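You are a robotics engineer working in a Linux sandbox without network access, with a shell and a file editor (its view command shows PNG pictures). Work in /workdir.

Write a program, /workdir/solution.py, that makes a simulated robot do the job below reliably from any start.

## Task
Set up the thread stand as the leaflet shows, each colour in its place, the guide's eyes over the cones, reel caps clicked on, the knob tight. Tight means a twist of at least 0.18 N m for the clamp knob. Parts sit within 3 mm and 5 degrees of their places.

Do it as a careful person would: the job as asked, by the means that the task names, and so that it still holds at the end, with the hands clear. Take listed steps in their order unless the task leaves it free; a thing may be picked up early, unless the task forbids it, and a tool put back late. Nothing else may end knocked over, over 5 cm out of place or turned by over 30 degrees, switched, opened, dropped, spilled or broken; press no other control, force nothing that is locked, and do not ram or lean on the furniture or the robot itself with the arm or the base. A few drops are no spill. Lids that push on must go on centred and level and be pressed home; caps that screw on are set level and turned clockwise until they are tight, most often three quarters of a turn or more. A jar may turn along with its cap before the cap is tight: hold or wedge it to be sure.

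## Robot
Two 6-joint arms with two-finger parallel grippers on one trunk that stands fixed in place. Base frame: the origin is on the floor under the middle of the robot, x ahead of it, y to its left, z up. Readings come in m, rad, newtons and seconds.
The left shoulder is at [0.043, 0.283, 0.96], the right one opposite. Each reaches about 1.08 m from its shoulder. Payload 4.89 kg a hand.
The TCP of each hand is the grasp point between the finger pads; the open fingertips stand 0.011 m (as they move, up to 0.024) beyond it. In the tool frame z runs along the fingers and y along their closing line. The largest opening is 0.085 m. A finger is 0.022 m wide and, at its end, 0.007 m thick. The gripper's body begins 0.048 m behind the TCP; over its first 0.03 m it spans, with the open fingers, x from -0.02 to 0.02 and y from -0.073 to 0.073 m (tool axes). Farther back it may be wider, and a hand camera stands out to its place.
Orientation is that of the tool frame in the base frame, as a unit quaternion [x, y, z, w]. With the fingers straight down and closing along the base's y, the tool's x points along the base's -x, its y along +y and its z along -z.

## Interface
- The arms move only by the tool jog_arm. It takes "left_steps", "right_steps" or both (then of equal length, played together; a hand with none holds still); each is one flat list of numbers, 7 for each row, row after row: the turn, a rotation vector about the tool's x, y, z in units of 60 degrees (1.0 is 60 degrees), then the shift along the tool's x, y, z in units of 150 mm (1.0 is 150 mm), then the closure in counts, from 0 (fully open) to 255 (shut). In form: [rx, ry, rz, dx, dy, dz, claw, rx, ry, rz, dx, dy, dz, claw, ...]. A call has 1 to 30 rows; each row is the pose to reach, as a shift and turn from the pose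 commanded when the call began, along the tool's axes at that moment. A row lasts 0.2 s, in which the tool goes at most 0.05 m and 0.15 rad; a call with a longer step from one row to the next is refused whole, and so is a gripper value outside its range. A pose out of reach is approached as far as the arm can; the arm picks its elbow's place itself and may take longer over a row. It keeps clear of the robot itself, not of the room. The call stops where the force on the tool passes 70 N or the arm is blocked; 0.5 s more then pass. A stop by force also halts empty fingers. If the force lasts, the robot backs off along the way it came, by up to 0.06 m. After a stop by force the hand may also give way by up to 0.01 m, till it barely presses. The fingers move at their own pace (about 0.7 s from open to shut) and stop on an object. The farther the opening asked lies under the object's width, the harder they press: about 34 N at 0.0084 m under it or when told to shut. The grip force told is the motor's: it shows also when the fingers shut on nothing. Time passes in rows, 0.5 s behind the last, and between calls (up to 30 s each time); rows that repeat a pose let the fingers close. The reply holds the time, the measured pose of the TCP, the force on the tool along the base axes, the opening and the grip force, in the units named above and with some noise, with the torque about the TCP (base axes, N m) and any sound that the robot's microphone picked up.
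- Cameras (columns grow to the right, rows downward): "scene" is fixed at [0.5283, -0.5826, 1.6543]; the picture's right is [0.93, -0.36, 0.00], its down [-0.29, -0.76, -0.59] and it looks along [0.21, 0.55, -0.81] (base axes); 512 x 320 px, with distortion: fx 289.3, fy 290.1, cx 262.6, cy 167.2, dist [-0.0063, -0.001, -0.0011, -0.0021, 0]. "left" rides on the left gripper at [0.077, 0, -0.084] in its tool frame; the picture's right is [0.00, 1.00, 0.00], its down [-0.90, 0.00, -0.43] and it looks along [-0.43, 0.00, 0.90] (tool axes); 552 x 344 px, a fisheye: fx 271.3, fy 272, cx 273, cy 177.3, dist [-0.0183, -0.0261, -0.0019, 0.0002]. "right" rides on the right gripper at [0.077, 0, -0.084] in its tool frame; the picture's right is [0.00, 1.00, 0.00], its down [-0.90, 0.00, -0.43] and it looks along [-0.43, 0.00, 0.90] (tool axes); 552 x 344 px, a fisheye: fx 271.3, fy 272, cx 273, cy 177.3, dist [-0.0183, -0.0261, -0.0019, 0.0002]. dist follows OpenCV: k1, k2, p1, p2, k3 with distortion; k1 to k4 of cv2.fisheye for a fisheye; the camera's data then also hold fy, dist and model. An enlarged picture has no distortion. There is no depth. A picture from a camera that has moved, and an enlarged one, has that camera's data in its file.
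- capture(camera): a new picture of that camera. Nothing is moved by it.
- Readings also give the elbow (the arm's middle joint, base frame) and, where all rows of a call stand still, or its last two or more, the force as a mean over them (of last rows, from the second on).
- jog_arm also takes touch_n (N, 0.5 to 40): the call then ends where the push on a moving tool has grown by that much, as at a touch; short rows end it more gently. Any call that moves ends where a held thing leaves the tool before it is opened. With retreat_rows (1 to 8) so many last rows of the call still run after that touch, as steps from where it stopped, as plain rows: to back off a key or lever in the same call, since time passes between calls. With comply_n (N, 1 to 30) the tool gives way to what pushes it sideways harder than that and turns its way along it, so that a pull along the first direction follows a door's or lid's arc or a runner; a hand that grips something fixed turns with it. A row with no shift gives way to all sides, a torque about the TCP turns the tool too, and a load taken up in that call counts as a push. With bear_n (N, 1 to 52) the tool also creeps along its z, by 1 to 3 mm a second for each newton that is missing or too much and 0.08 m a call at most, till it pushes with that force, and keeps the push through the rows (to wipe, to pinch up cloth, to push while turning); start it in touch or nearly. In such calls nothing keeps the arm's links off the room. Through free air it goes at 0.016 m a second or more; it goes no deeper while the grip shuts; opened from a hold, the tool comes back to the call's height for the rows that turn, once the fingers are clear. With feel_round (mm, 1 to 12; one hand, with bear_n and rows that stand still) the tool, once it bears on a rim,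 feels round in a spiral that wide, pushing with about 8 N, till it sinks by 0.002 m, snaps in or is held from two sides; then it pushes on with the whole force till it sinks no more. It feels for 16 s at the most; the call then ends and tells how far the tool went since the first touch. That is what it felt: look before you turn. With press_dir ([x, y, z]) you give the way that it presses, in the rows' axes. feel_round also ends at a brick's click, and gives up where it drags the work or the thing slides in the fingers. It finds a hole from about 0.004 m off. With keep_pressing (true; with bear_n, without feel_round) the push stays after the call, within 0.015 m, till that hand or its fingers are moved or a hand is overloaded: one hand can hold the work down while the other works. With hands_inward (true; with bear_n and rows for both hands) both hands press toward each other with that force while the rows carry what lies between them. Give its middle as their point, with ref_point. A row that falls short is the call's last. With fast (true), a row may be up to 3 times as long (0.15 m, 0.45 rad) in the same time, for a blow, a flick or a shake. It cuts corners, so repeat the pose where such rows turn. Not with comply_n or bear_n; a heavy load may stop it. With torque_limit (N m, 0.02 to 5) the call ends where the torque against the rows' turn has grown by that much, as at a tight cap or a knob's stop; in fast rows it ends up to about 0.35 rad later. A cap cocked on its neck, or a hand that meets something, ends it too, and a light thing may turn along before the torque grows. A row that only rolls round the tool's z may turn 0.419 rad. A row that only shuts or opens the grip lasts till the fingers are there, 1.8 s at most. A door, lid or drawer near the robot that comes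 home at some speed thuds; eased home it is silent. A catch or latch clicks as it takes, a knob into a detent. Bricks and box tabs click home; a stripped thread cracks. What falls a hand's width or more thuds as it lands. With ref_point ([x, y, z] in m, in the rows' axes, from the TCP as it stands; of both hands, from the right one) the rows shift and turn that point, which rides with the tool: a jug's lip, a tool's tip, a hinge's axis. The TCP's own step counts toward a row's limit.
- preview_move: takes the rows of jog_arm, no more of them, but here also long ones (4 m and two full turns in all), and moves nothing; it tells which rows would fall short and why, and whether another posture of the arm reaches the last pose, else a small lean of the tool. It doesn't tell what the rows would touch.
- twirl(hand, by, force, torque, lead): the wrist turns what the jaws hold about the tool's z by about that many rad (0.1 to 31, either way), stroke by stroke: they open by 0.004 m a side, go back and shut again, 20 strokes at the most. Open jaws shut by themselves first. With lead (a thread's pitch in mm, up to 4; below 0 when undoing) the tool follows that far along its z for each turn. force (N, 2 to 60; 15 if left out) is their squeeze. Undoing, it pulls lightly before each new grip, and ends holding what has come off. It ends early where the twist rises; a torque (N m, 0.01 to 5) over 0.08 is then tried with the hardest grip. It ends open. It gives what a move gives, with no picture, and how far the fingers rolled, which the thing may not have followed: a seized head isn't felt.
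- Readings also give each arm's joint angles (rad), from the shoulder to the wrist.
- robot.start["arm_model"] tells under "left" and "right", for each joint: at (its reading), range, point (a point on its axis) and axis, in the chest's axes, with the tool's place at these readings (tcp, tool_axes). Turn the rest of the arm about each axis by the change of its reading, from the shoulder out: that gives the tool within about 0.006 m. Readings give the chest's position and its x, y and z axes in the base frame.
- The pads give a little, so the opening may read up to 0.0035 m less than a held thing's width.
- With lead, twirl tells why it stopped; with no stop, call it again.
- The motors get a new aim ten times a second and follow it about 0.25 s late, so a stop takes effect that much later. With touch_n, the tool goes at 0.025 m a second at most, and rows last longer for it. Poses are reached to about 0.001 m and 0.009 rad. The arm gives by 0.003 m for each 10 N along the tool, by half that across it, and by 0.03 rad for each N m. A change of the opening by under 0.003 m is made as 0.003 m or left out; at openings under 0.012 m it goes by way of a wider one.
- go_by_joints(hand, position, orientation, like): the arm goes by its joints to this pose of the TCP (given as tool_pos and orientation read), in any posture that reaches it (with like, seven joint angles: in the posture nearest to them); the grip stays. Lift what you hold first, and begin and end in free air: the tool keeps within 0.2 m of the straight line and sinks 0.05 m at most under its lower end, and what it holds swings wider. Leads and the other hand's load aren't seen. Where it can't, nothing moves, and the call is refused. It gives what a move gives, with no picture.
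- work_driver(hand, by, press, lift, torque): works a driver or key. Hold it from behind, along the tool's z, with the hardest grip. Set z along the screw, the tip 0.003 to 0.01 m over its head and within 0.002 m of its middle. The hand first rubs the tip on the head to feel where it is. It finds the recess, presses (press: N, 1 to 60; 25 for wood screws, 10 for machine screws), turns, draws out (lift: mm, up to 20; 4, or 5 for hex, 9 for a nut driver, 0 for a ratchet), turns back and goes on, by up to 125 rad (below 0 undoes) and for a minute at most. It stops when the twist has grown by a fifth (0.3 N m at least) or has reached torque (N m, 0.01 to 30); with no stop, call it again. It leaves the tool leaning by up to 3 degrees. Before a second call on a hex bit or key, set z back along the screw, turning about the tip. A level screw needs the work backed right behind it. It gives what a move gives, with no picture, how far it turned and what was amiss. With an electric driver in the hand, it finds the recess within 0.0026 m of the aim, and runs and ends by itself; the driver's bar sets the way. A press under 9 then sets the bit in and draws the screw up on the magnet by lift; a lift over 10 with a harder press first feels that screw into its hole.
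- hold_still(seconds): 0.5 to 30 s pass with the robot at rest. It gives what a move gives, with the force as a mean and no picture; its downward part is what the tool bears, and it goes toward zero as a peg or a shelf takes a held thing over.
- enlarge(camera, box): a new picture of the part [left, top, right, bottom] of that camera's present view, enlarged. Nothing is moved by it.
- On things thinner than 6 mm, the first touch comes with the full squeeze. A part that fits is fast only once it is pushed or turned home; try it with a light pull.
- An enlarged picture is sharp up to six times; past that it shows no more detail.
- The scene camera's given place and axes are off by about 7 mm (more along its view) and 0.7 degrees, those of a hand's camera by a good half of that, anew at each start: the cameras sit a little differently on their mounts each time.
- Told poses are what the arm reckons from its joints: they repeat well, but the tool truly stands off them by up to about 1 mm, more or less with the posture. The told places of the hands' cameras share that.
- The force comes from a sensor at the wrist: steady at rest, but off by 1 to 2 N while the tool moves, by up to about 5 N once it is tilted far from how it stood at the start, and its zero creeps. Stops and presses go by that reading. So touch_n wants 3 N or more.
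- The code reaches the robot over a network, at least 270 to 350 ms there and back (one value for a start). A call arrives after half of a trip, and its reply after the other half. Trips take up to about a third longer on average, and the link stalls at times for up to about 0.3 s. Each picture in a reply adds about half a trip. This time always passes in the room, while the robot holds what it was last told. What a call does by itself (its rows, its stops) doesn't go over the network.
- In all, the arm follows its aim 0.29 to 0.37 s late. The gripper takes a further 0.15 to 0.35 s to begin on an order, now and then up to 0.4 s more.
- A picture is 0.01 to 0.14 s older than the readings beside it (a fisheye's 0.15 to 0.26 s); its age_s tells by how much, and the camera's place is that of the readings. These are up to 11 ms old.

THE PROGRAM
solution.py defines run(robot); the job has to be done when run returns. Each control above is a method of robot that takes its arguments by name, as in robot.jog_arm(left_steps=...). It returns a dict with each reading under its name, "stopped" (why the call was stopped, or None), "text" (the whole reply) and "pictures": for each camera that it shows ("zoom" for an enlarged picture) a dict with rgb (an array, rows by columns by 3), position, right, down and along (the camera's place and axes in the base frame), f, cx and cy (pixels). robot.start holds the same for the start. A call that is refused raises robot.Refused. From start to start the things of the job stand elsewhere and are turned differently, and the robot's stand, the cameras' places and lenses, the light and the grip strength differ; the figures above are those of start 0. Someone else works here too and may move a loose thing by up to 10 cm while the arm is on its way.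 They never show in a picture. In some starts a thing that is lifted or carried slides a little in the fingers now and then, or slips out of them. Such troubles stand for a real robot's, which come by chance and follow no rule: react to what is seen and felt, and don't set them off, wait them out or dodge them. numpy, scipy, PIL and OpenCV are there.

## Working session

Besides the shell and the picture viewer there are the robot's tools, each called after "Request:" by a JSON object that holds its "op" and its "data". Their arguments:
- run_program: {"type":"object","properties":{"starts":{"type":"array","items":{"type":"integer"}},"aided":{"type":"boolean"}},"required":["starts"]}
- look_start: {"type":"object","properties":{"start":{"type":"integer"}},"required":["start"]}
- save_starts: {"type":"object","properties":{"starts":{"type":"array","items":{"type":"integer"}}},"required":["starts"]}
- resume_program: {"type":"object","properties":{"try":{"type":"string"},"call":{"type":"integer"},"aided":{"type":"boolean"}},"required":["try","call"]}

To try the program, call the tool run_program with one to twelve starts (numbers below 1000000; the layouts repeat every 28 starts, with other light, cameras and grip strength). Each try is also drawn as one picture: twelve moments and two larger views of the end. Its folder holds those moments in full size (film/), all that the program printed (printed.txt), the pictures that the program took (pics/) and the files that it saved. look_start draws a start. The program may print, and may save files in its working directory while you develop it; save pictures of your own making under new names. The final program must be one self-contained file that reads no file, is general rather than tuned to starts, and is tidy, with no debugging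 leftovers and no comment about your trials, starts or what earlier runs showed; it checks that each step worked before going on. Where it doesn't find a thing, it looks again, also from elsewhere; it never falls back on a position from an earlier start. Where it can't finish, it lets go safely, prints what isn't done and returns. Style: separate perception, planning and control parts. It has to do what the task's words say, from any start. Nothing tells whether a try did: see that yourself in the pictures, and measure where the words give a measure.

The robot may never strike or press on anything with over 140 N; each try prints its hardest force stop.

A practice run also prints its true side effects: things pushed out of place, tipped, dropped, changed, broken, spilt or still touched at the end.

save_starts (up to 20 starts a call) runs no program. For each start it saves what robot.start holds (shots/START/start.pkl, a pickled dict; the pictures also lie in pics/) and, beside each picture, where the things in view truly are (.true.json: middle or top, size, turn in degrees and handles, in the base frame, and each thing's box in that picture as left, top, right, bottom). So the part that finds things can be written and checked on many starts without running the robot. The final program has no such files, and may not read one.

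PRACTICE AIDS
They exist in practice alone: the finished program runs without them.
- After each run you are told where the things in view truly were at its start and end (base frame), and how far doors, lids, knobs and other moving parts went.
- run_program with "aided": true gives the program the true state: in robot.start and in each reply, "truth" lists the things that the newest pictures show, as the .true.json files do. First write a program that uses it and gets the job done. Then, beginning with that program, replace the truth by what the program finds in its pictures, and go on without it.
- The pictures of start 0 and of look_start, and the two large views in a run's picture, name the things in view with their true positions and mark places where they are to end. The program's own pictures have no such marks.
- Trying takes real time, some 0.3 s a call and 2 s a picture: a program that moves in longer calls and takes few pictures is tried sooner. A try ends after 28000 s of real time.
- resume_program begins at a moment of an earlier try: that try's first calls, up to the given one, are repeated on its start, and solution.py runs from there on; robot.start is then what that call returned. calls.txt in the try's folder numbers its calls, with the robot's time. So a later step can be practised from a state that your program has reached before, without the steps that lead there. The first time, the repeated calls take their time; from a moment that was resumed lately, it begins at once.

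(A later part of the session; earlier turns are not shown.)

View /workdir/tmp/g.png

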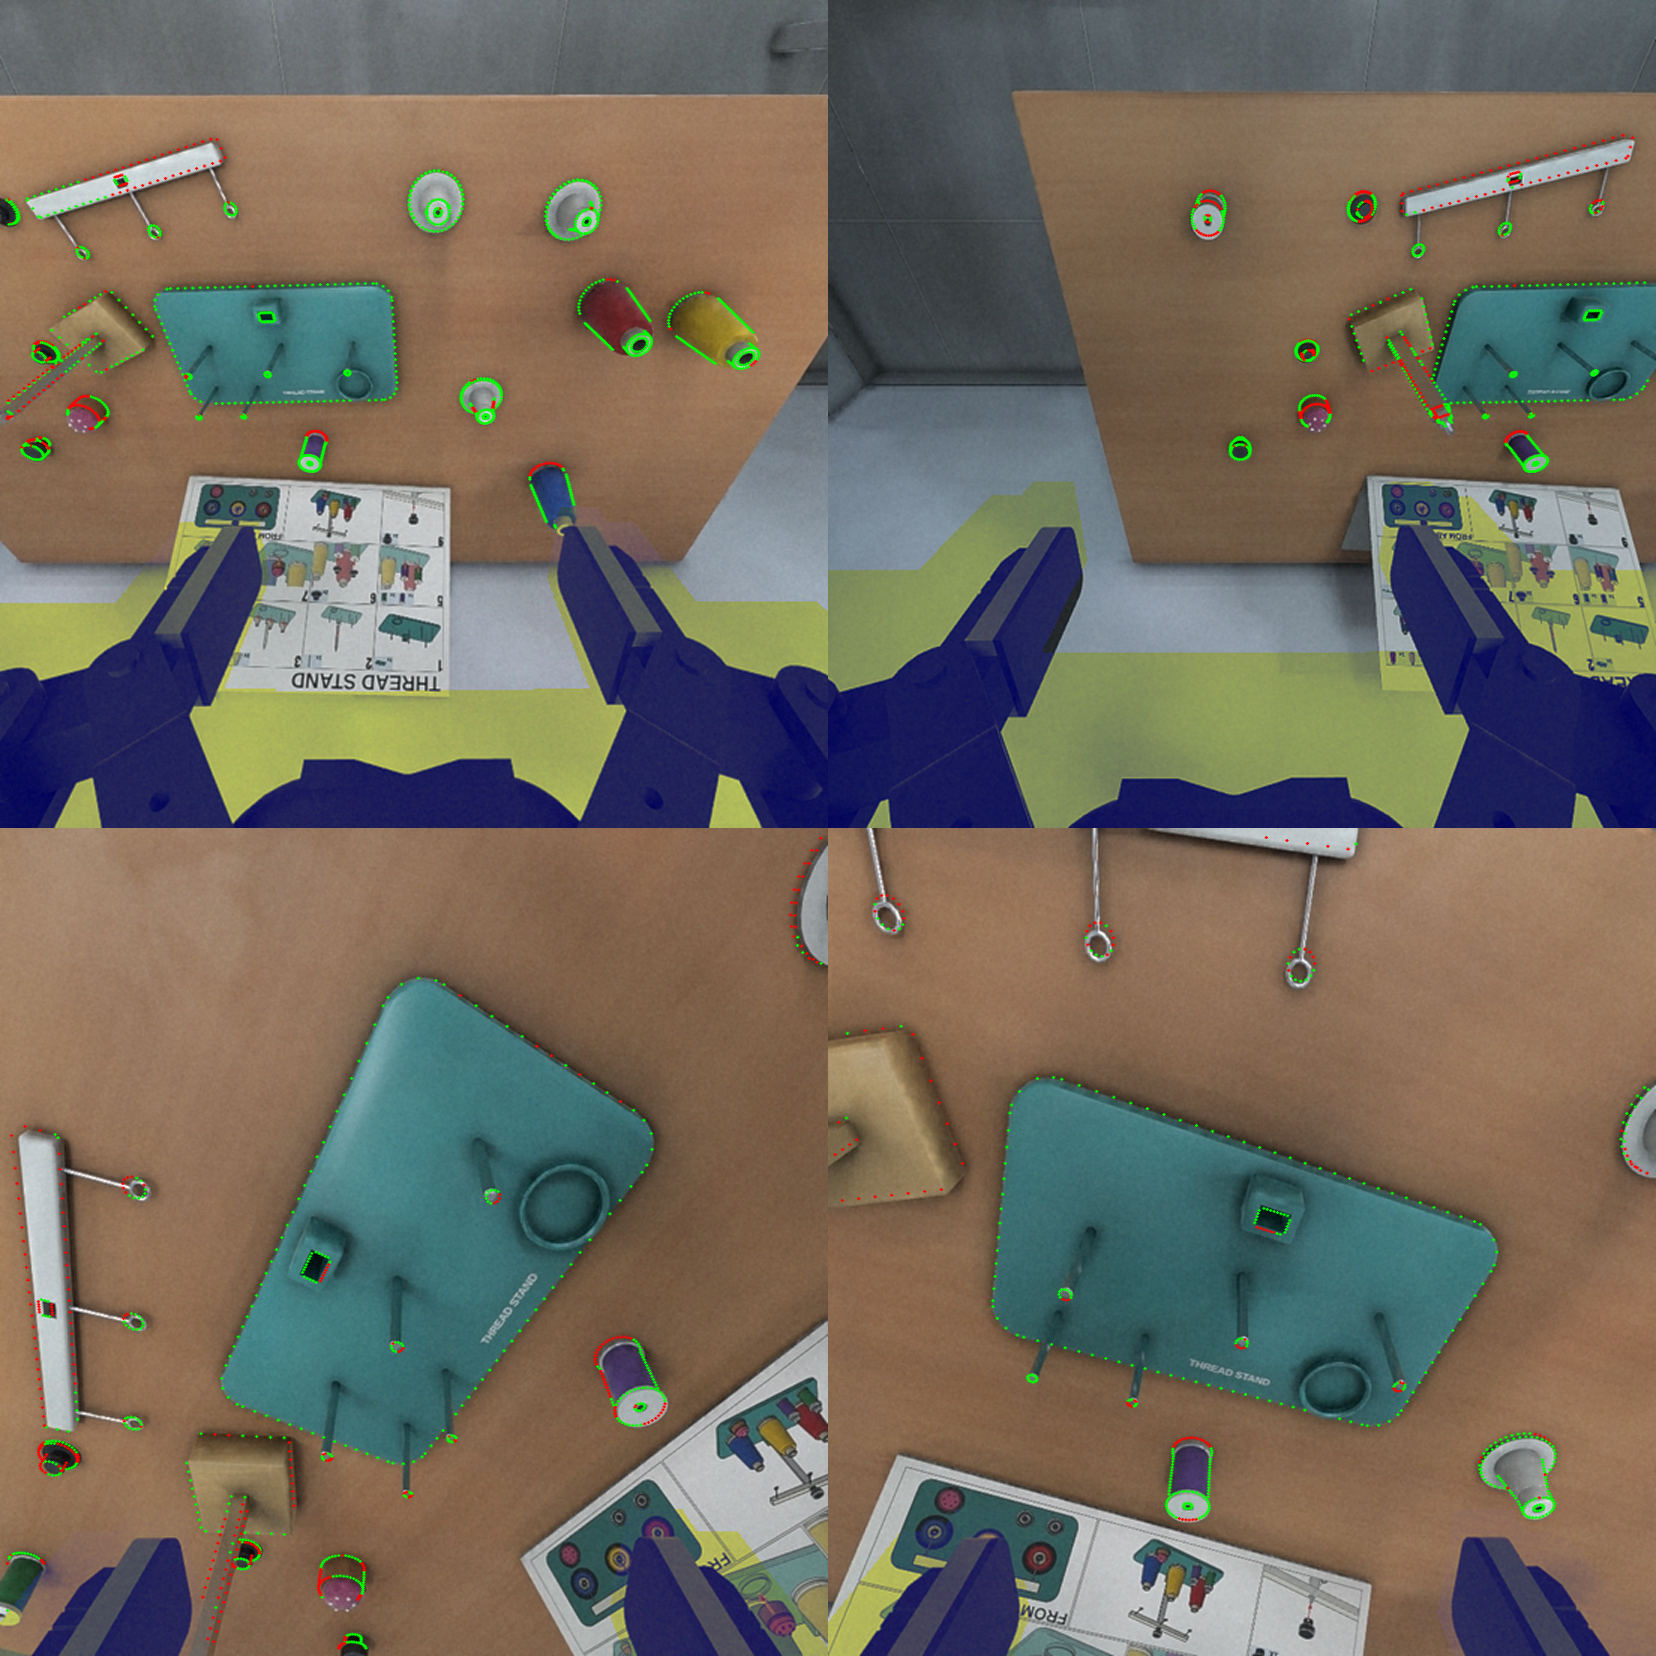

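```bash
cd /workdir && ls -la . dev tmp runs && cat dev/a_geometry.py
```

```text
.:
total 40
drwxr-xr-x  8 agent agent 4096 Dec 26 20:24 .
drwxr-xr-x 22 root  root  4096 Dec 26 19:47 ..
drwxr-xr-x  2 agent agent 4096 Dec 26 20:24 dev
drwxr-xr-x  2 agent agent 4096 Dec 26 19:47 pics
drwxr-xr-x 23 agent agent 4096 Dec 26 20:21 runs
drwxr-xr-x 32 agent agent 4096 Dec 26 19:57 shots
-rw-r--r--  1 agent agent 2839 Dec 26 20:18 solution.py
drwxr-xr-x  3 agent agent 4096 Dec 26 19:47 start0
drwxr-xr-x  2 agent agent 4096 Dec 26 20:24 tmp

dev:
total 40
drwxr-xr-x 2 agent agent  4096 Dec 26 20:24 .
drwxr-xr-x 8 agent agent  4096 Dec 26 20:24 ..
-rw-r--r-- 1 agent agent 13546 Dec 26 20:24 a_geometry.py
-rw-r--r-- 1 agent agent 11333 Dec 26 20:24 b_perception.py
-rw-r--r-- 1 agent agent  2276 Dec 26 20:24 off.py

runs:
total 92
drwxr-xr-x 23 agent agent 4096 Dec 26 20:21 .
drwxr-xr-x  8 agent agent 4096 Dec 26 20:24 ..
drwxr-xr-x  3 agent agent 4096 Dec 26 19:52 002_start1
drwxr-xr-x  4 agent agent 4096 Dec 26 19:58 004_start0
drwxr-xr-x  4 agent agent 4096 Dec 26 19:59 005_start0
drwxr-xr-x  4 agent agent 4096 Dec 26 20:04 006_start0
drwxr-xr-x  4 agent agent 4096 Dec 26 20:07 007_start0
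drwxr-xr-x  4 agent agent 4096 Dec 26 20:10 008_start0
drwxr-xr-x  4 agent agent 4096 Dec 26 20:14 009_start0
drwxr-xr-x  4 agent agent 4096 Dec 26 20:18 010_start1
drwxr-xr-x  4 agent agent 4096 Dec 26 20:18 010_start2
drwxr-xr-x  4 agent agent 4096 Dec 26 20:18 010_start3
drwxr-xr-x  4 agent agent 4096 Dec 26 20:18 010_start8
drwxr-xr-x  4 agent agent 4096 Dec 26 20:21 011_start12
drwxr-xr-x  4 agent agent 4096 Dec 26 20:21 011_start13
drwxr-xr-x  4 agent agent 4096 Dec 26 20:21 011_start15
drwxr-xr-x  4 agent agent 4096 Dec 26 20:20 011_start20
drwxr-xr-x  4 agent agent 4096 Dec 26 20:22 011_start22
drwxr-xr-x  4 agent agent 4096 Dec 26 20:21 011_start27
drwxr-xr-x  4 agent agent 4096 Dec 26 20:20 011_start4
drwxr-xr-x  4 agent agent 4096 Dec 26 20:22 011_start6
drwxr-xr-x  4 agent agent 4096 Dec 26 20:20 011_start7
drwxr-xr-x  4 agent agent 4096 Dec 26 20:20 011_start9

tmp:
total 13688
drwxr-xr-x 2 agent agent    4096 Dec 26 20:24 .
drwxr-xr-x 8 agent agent    4096 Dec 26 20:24 ..
-rw-r--r-- 1 agent agent     453 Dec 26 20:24 cal1.pkl
-rw-r--r-- 1 agent agent     453 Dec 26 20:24 cal12.pkl
-rw-r--r-- 1 agent agent     453 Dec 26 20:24 cal13.pkl
-rw-r--r-- 1 agent agent     453 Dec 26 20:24 cal15.pkl
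-rw-r--r-- 1 agent agent     453 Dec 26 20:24 cal2.pkl
-rw-r--r-- 1 agent agent     453 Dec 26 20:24 cal20.pkl
-rw-r--r-- 1 agent agent     453 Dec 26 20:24 cal22.pkl
-rw-r--r-- 1 agent agent     453 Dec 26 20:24 cal27.pkl
-rw-r--r-- 1 agent agent     453 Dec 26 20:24 cal3.pkl
-rw-r--r-- 1 agent agent     453 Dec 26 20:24 cal4.pkl
-rw-r--r-- 1 agent agent     453 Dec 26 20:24 cal6.pkl
-rw-r--r-- 1 agent agent     453 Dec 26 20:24 cal7.pkl
-rw-r--r-- 1 agent agent     453 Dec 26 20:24 cal8.pkl
-rw-r--r-- 1 agent agent     453 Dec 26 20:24 cal9.pkl
-rw-r--r-- 1 agent agent     176 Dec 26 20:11 e0left.npy
-rw-r--r-- 1 agent agent 3501558 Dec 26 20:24 g.png
-rw-r--r-- 1 agent agent 2141854 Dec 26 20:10 g2.png
-rw-r--r-- 1 agent agent 2310523 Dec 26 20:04 g3.png
-rw-r--r-- 1 agent agent     698 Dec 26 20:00 grid.py
-rw-r--r-- 1 agent agent    1303 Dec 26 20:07 ik.py
-rw-r--r-- 1 agent agent    1482 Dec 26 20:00 lib0.py
-rw-r--r-- 1 agent agent 2979481 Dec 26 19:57 m0.png
-rw-r--r-- 1 agent agent 2952817 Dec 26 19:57 m1.png
-rw-r--r-- 1 agent agent    1885 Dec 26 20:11 meas1.py
-rw-r--r-- 1 agent agent    2537 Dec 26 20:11 meas2.py
-rw-r--r-- 1 agent agent    3550 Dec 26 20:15 meas3.py
-rw-r--r-- 1 agent agent     476 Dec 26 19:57 mont.py
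-rw-r--r-- 1 agent agent    1131 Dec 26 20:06 plan.py
-rw-r--r-- 1 agent agent     829 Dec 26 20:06 reach.py
-rw-r--r-- 1 agent agent     571 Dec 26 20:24 t1.py
-rw-r--r-- 1 agent agent     850 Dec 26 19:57 tab.py
-rw-r--r-- 1 agent agent     252 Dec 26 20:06 truth.py
-rw-r--r-- 1 agent agent     924 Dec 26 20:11 vw.py
"""Sets up the thread stand as its leaflet shows.

The file has five parts: geometry (shapes of the kit and of the hand), perception (pictures to
poses), planning (grasps and paths), control (arm moves and contacts) and the job itself.
Lengths are in metres, angles in radians.
"""
import itertools
from dataclasses import dataclass, field

import cv2
import numpy as np
from scipy.spatial.transform import Rotation

DEG = np.pi / 180
UP = np.array([0.0, 0.0, 1.0])
HANDS = ("left", "right")
SIDE = {"left": 1, "right": -1}


class Setback(Exception):
    """A step did not work out; it may be tried again."""


# ======================================================================================
# Geometry
# ======================================================================================

def turn(vector):
    return Rotation.from_rotvec(vector).as_matrix()


def turn_vector(matrix):
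    return Rotation.from_matrix(matrix).as_rotvec()


def yaw_turn(angle):
    c, s = np.cos(angle), np.sin(angle)
    return np.array([[c, -s, 0.0], [s, c, 0.0], [0.0, 0.0, 1.0]])


def wrap(angle, period=2 * np.pi):
    return (angle + period / 2) % period - period / 2


def unit(vectors):
    return vectors / np.maximum(np.linalg.norm(vectors, axis=-1, keepdims=True), 1e-12)


class Pose:
    """A place and an orientation; the columns of R are the frame's axes."""

    def __init__(self, p=(0, 0, 0), R=None):
        self.p = np.array(p, float)
        self.R = np.eye(3) if R is None else np.array(R, float)

    def __mul__(self, other):
        return Pose(self.p + self.R @ other.p, self.R @ other.R)

    def inverse(self):
        return Pose(-self.R.T @ self.p, self.R.T)

    def apply(self, points):
        return np.asarray(points) @ self.R.T + self.p

    def local(self, points):
        return (np.asarray(points) - self.p) @ self.R

    def shifted(self, shift):
        return Pose(self.p + shift, self.R)

    def raised(self, height):
        return Pose(self.p + height * UP, self.R)

    def nudged(self, change):
        """Shifted by change[:3] and turned by change[3:], both in the parent's axes."""
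        return Pose(self.p + change[:3], turn(change[3:]) @ self.R)

    @property
    def yaw(self):
        return np.arctan2(self.R[1, 0], self.R[0, 0])

    @property
    def tilt(self):
        return np.arccos(np.clip(self.R[2, 2], -1, 1))


def line(start, end, spacing=0.003):
    """Sample points along a straight edge, with its direction at each."""
    start, end = np.array(start, float), np.array(end, float)
    count = int(np.clip(np.linalg.norm(end - start) / spacing, 3, 24))
    share = (np.arange(count) + 1.0) / (count + 1)
    return start + share[:, None] * (end - start), np.tile(unit(end - start), (count, 1))


def circle(centre, radius):
    """Sample points round a level circle, with its direction at each."""
    count = int(np.clip(radius / 0.0004, 12, 40))
    angle = (np.arange(count) + 0.5) * 2 * np.pi / count
    c, s = np.cos(angle), np.sin(angle)
    return centre + radius * np.c_[c, s, 0 * c], np.c_[-s, c, 0 * c]


def box_distance(excess):
    """Signed distance from the excesses over a box's half sizes (last axis)."""
    return np.linalg.norm(np.maximum(excess, 0), axis=-1) + np.minimum(excess.max(axis=-1), 0)


class Round:
    """An upright frustum. `seen` names the edges that show: (f)oot, (w)alls, (t)op."""

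    def __init__(self, radii, heights, seen="", at=(0, 0), bore=None):
        self.radii = np.broadcast_to(np.array(radii, float), 2)
        self.heights = np.array(heights, float)
        self.seen, self.at, self.bore = seen, np.array(at, float), bore

    def distance(self, points):
        z = points[..., 2]
        radial = np.hypot(points[..., 0] - self.at[0], points[..., 1] - self.at[1])
        radial = radial - np.interp(z, self.heights, self.radii)
        axial = np.maximum(self.heights[0] - z, z - self.heights[1])
        outside = np.hypot(np.maximum(radial, 0), np.maximum(axial, 0))
        return outside + np.minimum(np.maximum(radial, axial), 0)

    def edges(self, eye):
        foot, top = (np.append(self.at, z) for z in self.heights)
        if "f" in self.seen:
            yield circle(foot, self.radii[0])
        if "t" in self.seen:
            yield circle(top, self.radii[1])
        if self.bore:
            yield circle(top, self.bore)
        slope = np.diff(self.radii)[0] / np.diff(self.heights)[0]
        sight = eye - foot
        cosine = (self.radii[0] + slope * sight[2]) / max(np.hypot(*sight[:2]), 1e-9)
        if "w" in self.seen and abs(cosine) < 0.98:
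            for side in (1, -1):
                angle = np.arctan2(sight[1], sight[0]) + side * np.arccos(cosine)
                outward = np.array([np.cos(angle), np.sin(angle), 0])
                yield line(foot + self.radii[0] * outward, top + self.radii[1] * outward)

    def skin(self):
        count = int(np.diff(self.heights)[0] / 0.012) + 2
        rings = [circle(np.append(self.at, z), r)[0][::2] for z, r in
                 zip(np.linspace(*self.heights, count), np.linspace(*self.radii, count))]
        return np.vstack(rings)


class Brick:
    """A box, given by its spans. `seen` names the edges that show: (f)oot, (w)alls, (t)op."""

    def __init__(self, x, y, z, seen="", hole=None):
        spans = np.sort(np.array([x, y, z], float), axis=1)
        self.centre, self.half = spans.mean(axis=1), np.diff(spans, axis=1)[:, 0] / 2
        self.seen, self.hole = seen, hole

    def distance(self, points):
        return box_distance(np.abs(points - self.centre) - self.half)

    def corners(self):
        return self.centre + self.half * np.array(list(itertools.product((-1, 1), repeat=3)))

    def edges(self, eye):
        ring = np.array([[1, 1], [-1, 1], [-1, -1], [1, -1]])

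        def loop(half, level):
            return self.centre + np.c_[ring * half, np.full(4, level * self.half[2])]

        foot, top = loop(self.half[:2], -1), loop(self.half[:2], 1)
        loops = [rim for rim, key in ((foot, "f"), (top, "t")) if key in self.seen]
        if self.hole:
            loops.append(loop(np.array(self.hole) / 2, 1))
        for rim in loops:
            for i in range(4):
                yield line(rim[i - 1], rim[i], 0.002)
        if "w" in self.seen:
            for i in range(4):
                yield line(foot[i], top[i])

    def skin(self, spacing=0.007):
        counts = np.ceil(2 * self.half / spacing).astype(int) + 1
        grid = np.array(list(itertools.product(*(np.linspace(-1, 1, n) for n in counts))))
        return self.centre + self.half * grid[np.abs(grid).max(axis=1) > 0.999]


class Slab(Brick):
    """A plate with round corners and eased edges; only its outline shows."""

    def __init__(self, half_x, half_y, height, corner, ease):
        super().__init__((-half_x, half_x), (-half_y, half_y), (0, height))
        self.corner, self.ease = corner, ease
        inner = self.half[:2] - corner
        rim, outward = [], []
        for axis, sign in itertools.product((0, 1), (1, -1)):
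            normal = sign * np.eye(2)[axis]
            for along in np.linspace(-1, 1, int(np.clip(inner[1 - axis] / 0.004, 3, 28))):
                rim.append(normal * self.half[:2] + along * (inner * np.eye(2)[1 - axis]))
                outward.append(normal)
        if corner > 0.008:
            for angle in np.arange(11.25, 360, 22.5) * DEG:
                normal = np.array([np.cos(angle), np.sin(angle)])
                rim.append(np.sign(normal) * inner + corner * normal)
                outward.append(normal)
        self.rim, self.outward = np.array(rim), np.array(outward)

    def distance(self, points):
        excess = np.abs(points - self.centre) - self.half
        flat = box_distance(excess[..., :2] + self.corner) - self.corner
        return box_distance(np.stack([flat, excess[..., 2]], axis=-1) + self.ease) - self.ease

    def edges(self, eye):
        top = 2 * self.half[2]
        facing = ((eye[:2] - self.rim) * self.outward).sum(axis=1)
        normal = unit(np.c_[np.full(len(facing), eye[2] - top), -facing])
        level = np.where(facing < 0, top - self.ease, self.ease) + self.ease * normal[:, 1]
        flat = self.rim + self.outward * (self.ease * (normal[:, 0] - 1))[:, None]
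        yield np.c_[flat, level], np.c_[-self.outward[:, 1], self.outward[:, 0], 0 * level]


def both(half):
    return (-half, half)


# The kit. Each part's frame lies in the middle of its foot, z up. The base's y points to its socket.
PLATE_TOP = 0.013
CONE_PINS = [(x, 0.007) for x in (-0.09, 0.0, 0.09)]
REEL_PINS = [(x, -0.053) for x in (-0.1, -0.045)]
CONE_PIN_TOP, REEL_PIN_TOP = 0.084, 0.080
SOCKET, SOCKET_TOP = (0.0, 0.057), 0.042
RING, RING_TOP = (0.086, -0.05), 0.021
MAST_SHOULDER, MAST_LENGTH = 0.180, 0.205
MAST_IN_BLOCK, BLOCK_TOP = 0.006, 0.032
LEAFLET_SIZE, LEAFLET_LEAN = (0.42, 0.297), 26 * DEG

CONE = [Round(0.0275, (0, 0.004), "f"), Round((0.029, 0.0215), (0.006, 0.092), "w"),
        Round((0.0215, 0.018), (0.092, 0.0965)), Round(0.012, (0.0965, 0.1115), "wt", bore=0.0077)]
REEL = [Round(0.0152, (0, 0.0035), "f"), Round(0.0141, (0.0035, 0.0515), "w"),
        Round(0.0152, (0.0515, 0.055), "t", bore=0.003)]
SHAPES = {
    "base": [Slab(0.14, 0.078, PLATE_TOP, 0.021, 0.002),
             Brick(both(0.014), SOCKET[1] + np.array(both(0.011)), (PLATE_TOP, SOCKET_TOP),
                   hole=(0.0166, 0.0106)),
             Round(0.025, (PLATE_TOP, RING_TOP), at=RING)]
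            + [Round(0.003, (PLATE_TOP, CONE_PIN_TOP - 0.001), "t", at) for at in CONE_PINS]
            + [Round(0.0025, (PLATE_TOP, REEL_PIN_TOP - 0.001), "t", at) for at in REEL_PINS],
    "block": [Slab(0.04, 0.035, BLOCK_TOP, 0.004, 0.004)],
    "mast": [Brick(both(0.008), both(0.005), (0, MAST_SHOULDER), "wt"),
             Brick(both(0.0055), both(0.0035), (MAST_SHOULDER, 0.1925), "wt"),
             Round(0.003, (0.1925, MAST_LENGTH - 0.001), "w")],
    "holder": [Round(0.028, (0, 0.004), "ft"), Round((0.018, 0.0112), (0.004, 0.036), "w"),
               Round(0.011, (0.036, 0.0495), "wt", bore=0.0035)],
    "red cone": CONE, "yellow cone": CONE, "blue cone": CONE,
    "green reel": REEL, "purple reel": REEL,
    "cap": [Round(0.014, (0, 0.0025), "ft"), Round(0.0075, (0.0025, 0.0155), "wt")],
    "cushion": [Round(0.02, (0, 0.022), "fwt"), Round((0.0195, 0.0155), (0.022, 0.031), "w"),
                Round((0.0155, 0.01), (0.031, 0.037))],
    "guide": [Slab(0.105, 0.009, 0.014, 0.0015, 0.0015),
              Brick(both(0.007), both(0.005), (0.013, 0.014), hole=(0.0116, 0.0076))]
             + [Brick(x + np.array(both(0.001)), (-0.044, -0.009), (0.006, 0.008)) for x, _ in CONE_PINS]
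             + [Round(0.006, (0.0065, 0.0075), "t", (x, -0.05)) for x, _ in CONE_PINS],
    "knob": [Round(0.0085, (0, 0.012), "fw"), Round(0.0142, (0.012, 0.0245), "fwt")],
    "leaflet": [Brick(both(LEAFLET_SIZE[0] / 2), (0, LEAFLET_SIZE[1]), (-0.003, 0), "t")],
}
SKINS = {kind: np.vstack([solid.skin() for solid in solids])
         for kind, solids in SHAPES.items() if kind != "leaflet"}
BOUNDS = {kind: Brick(*zip(skin.min(axis=0) - 0.001, skin.max(axis=0) + 0.001))
          for kind, skin in SKINS.items()}
BOUNDS["leaflet"] = SHAPES["leaflet"][0]


@dataclass(eq=False)
class Thing:
    kind: str
    pose: Pose

    def distance(self, points, within=0.05):
        """Signed distance of points to the thing; exact only up to `within`."""
        local = self.pose.local(points)
        distance = BOUNDS[self.kind].distance(local)
        near = distance < within
        if near.any():
            distance[near] = np.min([s.distance(local[near]) for s in SHAPES[self.kind]], axis=0)
        return distance

    def edges(self, eye):
        """Points and directions, in the thing's frame, of the edges that may show from `eye`."""
        eye = self.pose.local(eye)
        points, directions = zip(*(e for solid in SHAPES[self.kind] for e in solid.edges(eye)))
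        return np.vstack(points), np.vstack(directions)

    def skin(self):
        return self.pose.apply(SKINS[self.kind])

    @property
    def middle(self):
        return self.pose.apply(BOUNDS[self.kind].centre)


# The hand, in the tool frame.
WIDEST = 0.085
PAD_HALF_WIDTH = 0.011
CAMERA_PLACE = np.array([0.077, 0.0, -0.084])


def fingertip(opening):
    """How far the fingertips stand beyond the TCP."""
    return np.interp(opening, [0, 0.028, 0.043, 0.057, 0.07, 0.085],
                     [0.0245, 0.0243, 0.0228, 0.0203, 0.0168, 0.011])


def finger_bricks(opening):
    tip, gap = fingertip(opening), opening / 2
    knuckle = np.interp(opening, [0, 0.03, WIDEST], [0.063, 0.068, 0.076])
    bricks = []
    for side in (1, -1):
        for half_x, y, z in ((PAD_HALF_WIDTH, (gap, gap + 0.007), (tip - 0.007, tip)),
                             (PAD_HALF_WIDTH, (gap, gap + 0.014), (tip - 0.039, tip - 0.007)),
                             (0.016, (gap + 0.001, gap + 0.032), (tip - 0.058, tip - 0.039)),
                             (0.019, (0.02, (gap + 0.032 + knuckle) / 2 + 0.003), (-0.06, tip - 0.058)),
                             (0.019, (0.03, knuckle), (-0.095, -0.048))):
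            bricks.append(Brick(both(half_x), side * np.array(y), z))
    return bricks


PALM = Brick(both(0.02), both(0.044), (-0.105, -0.048))
HAND_BODY = [PALM,
             Brick((-0.056, -0.02), both(0.019), (-0.124, -0.084)),
             Brick((0.063, 0.102), both(0.016), (-0.118, -0.078)),
             Brick((0.03, 0.07), both(0.007), (-0.128, -0.1))]
```

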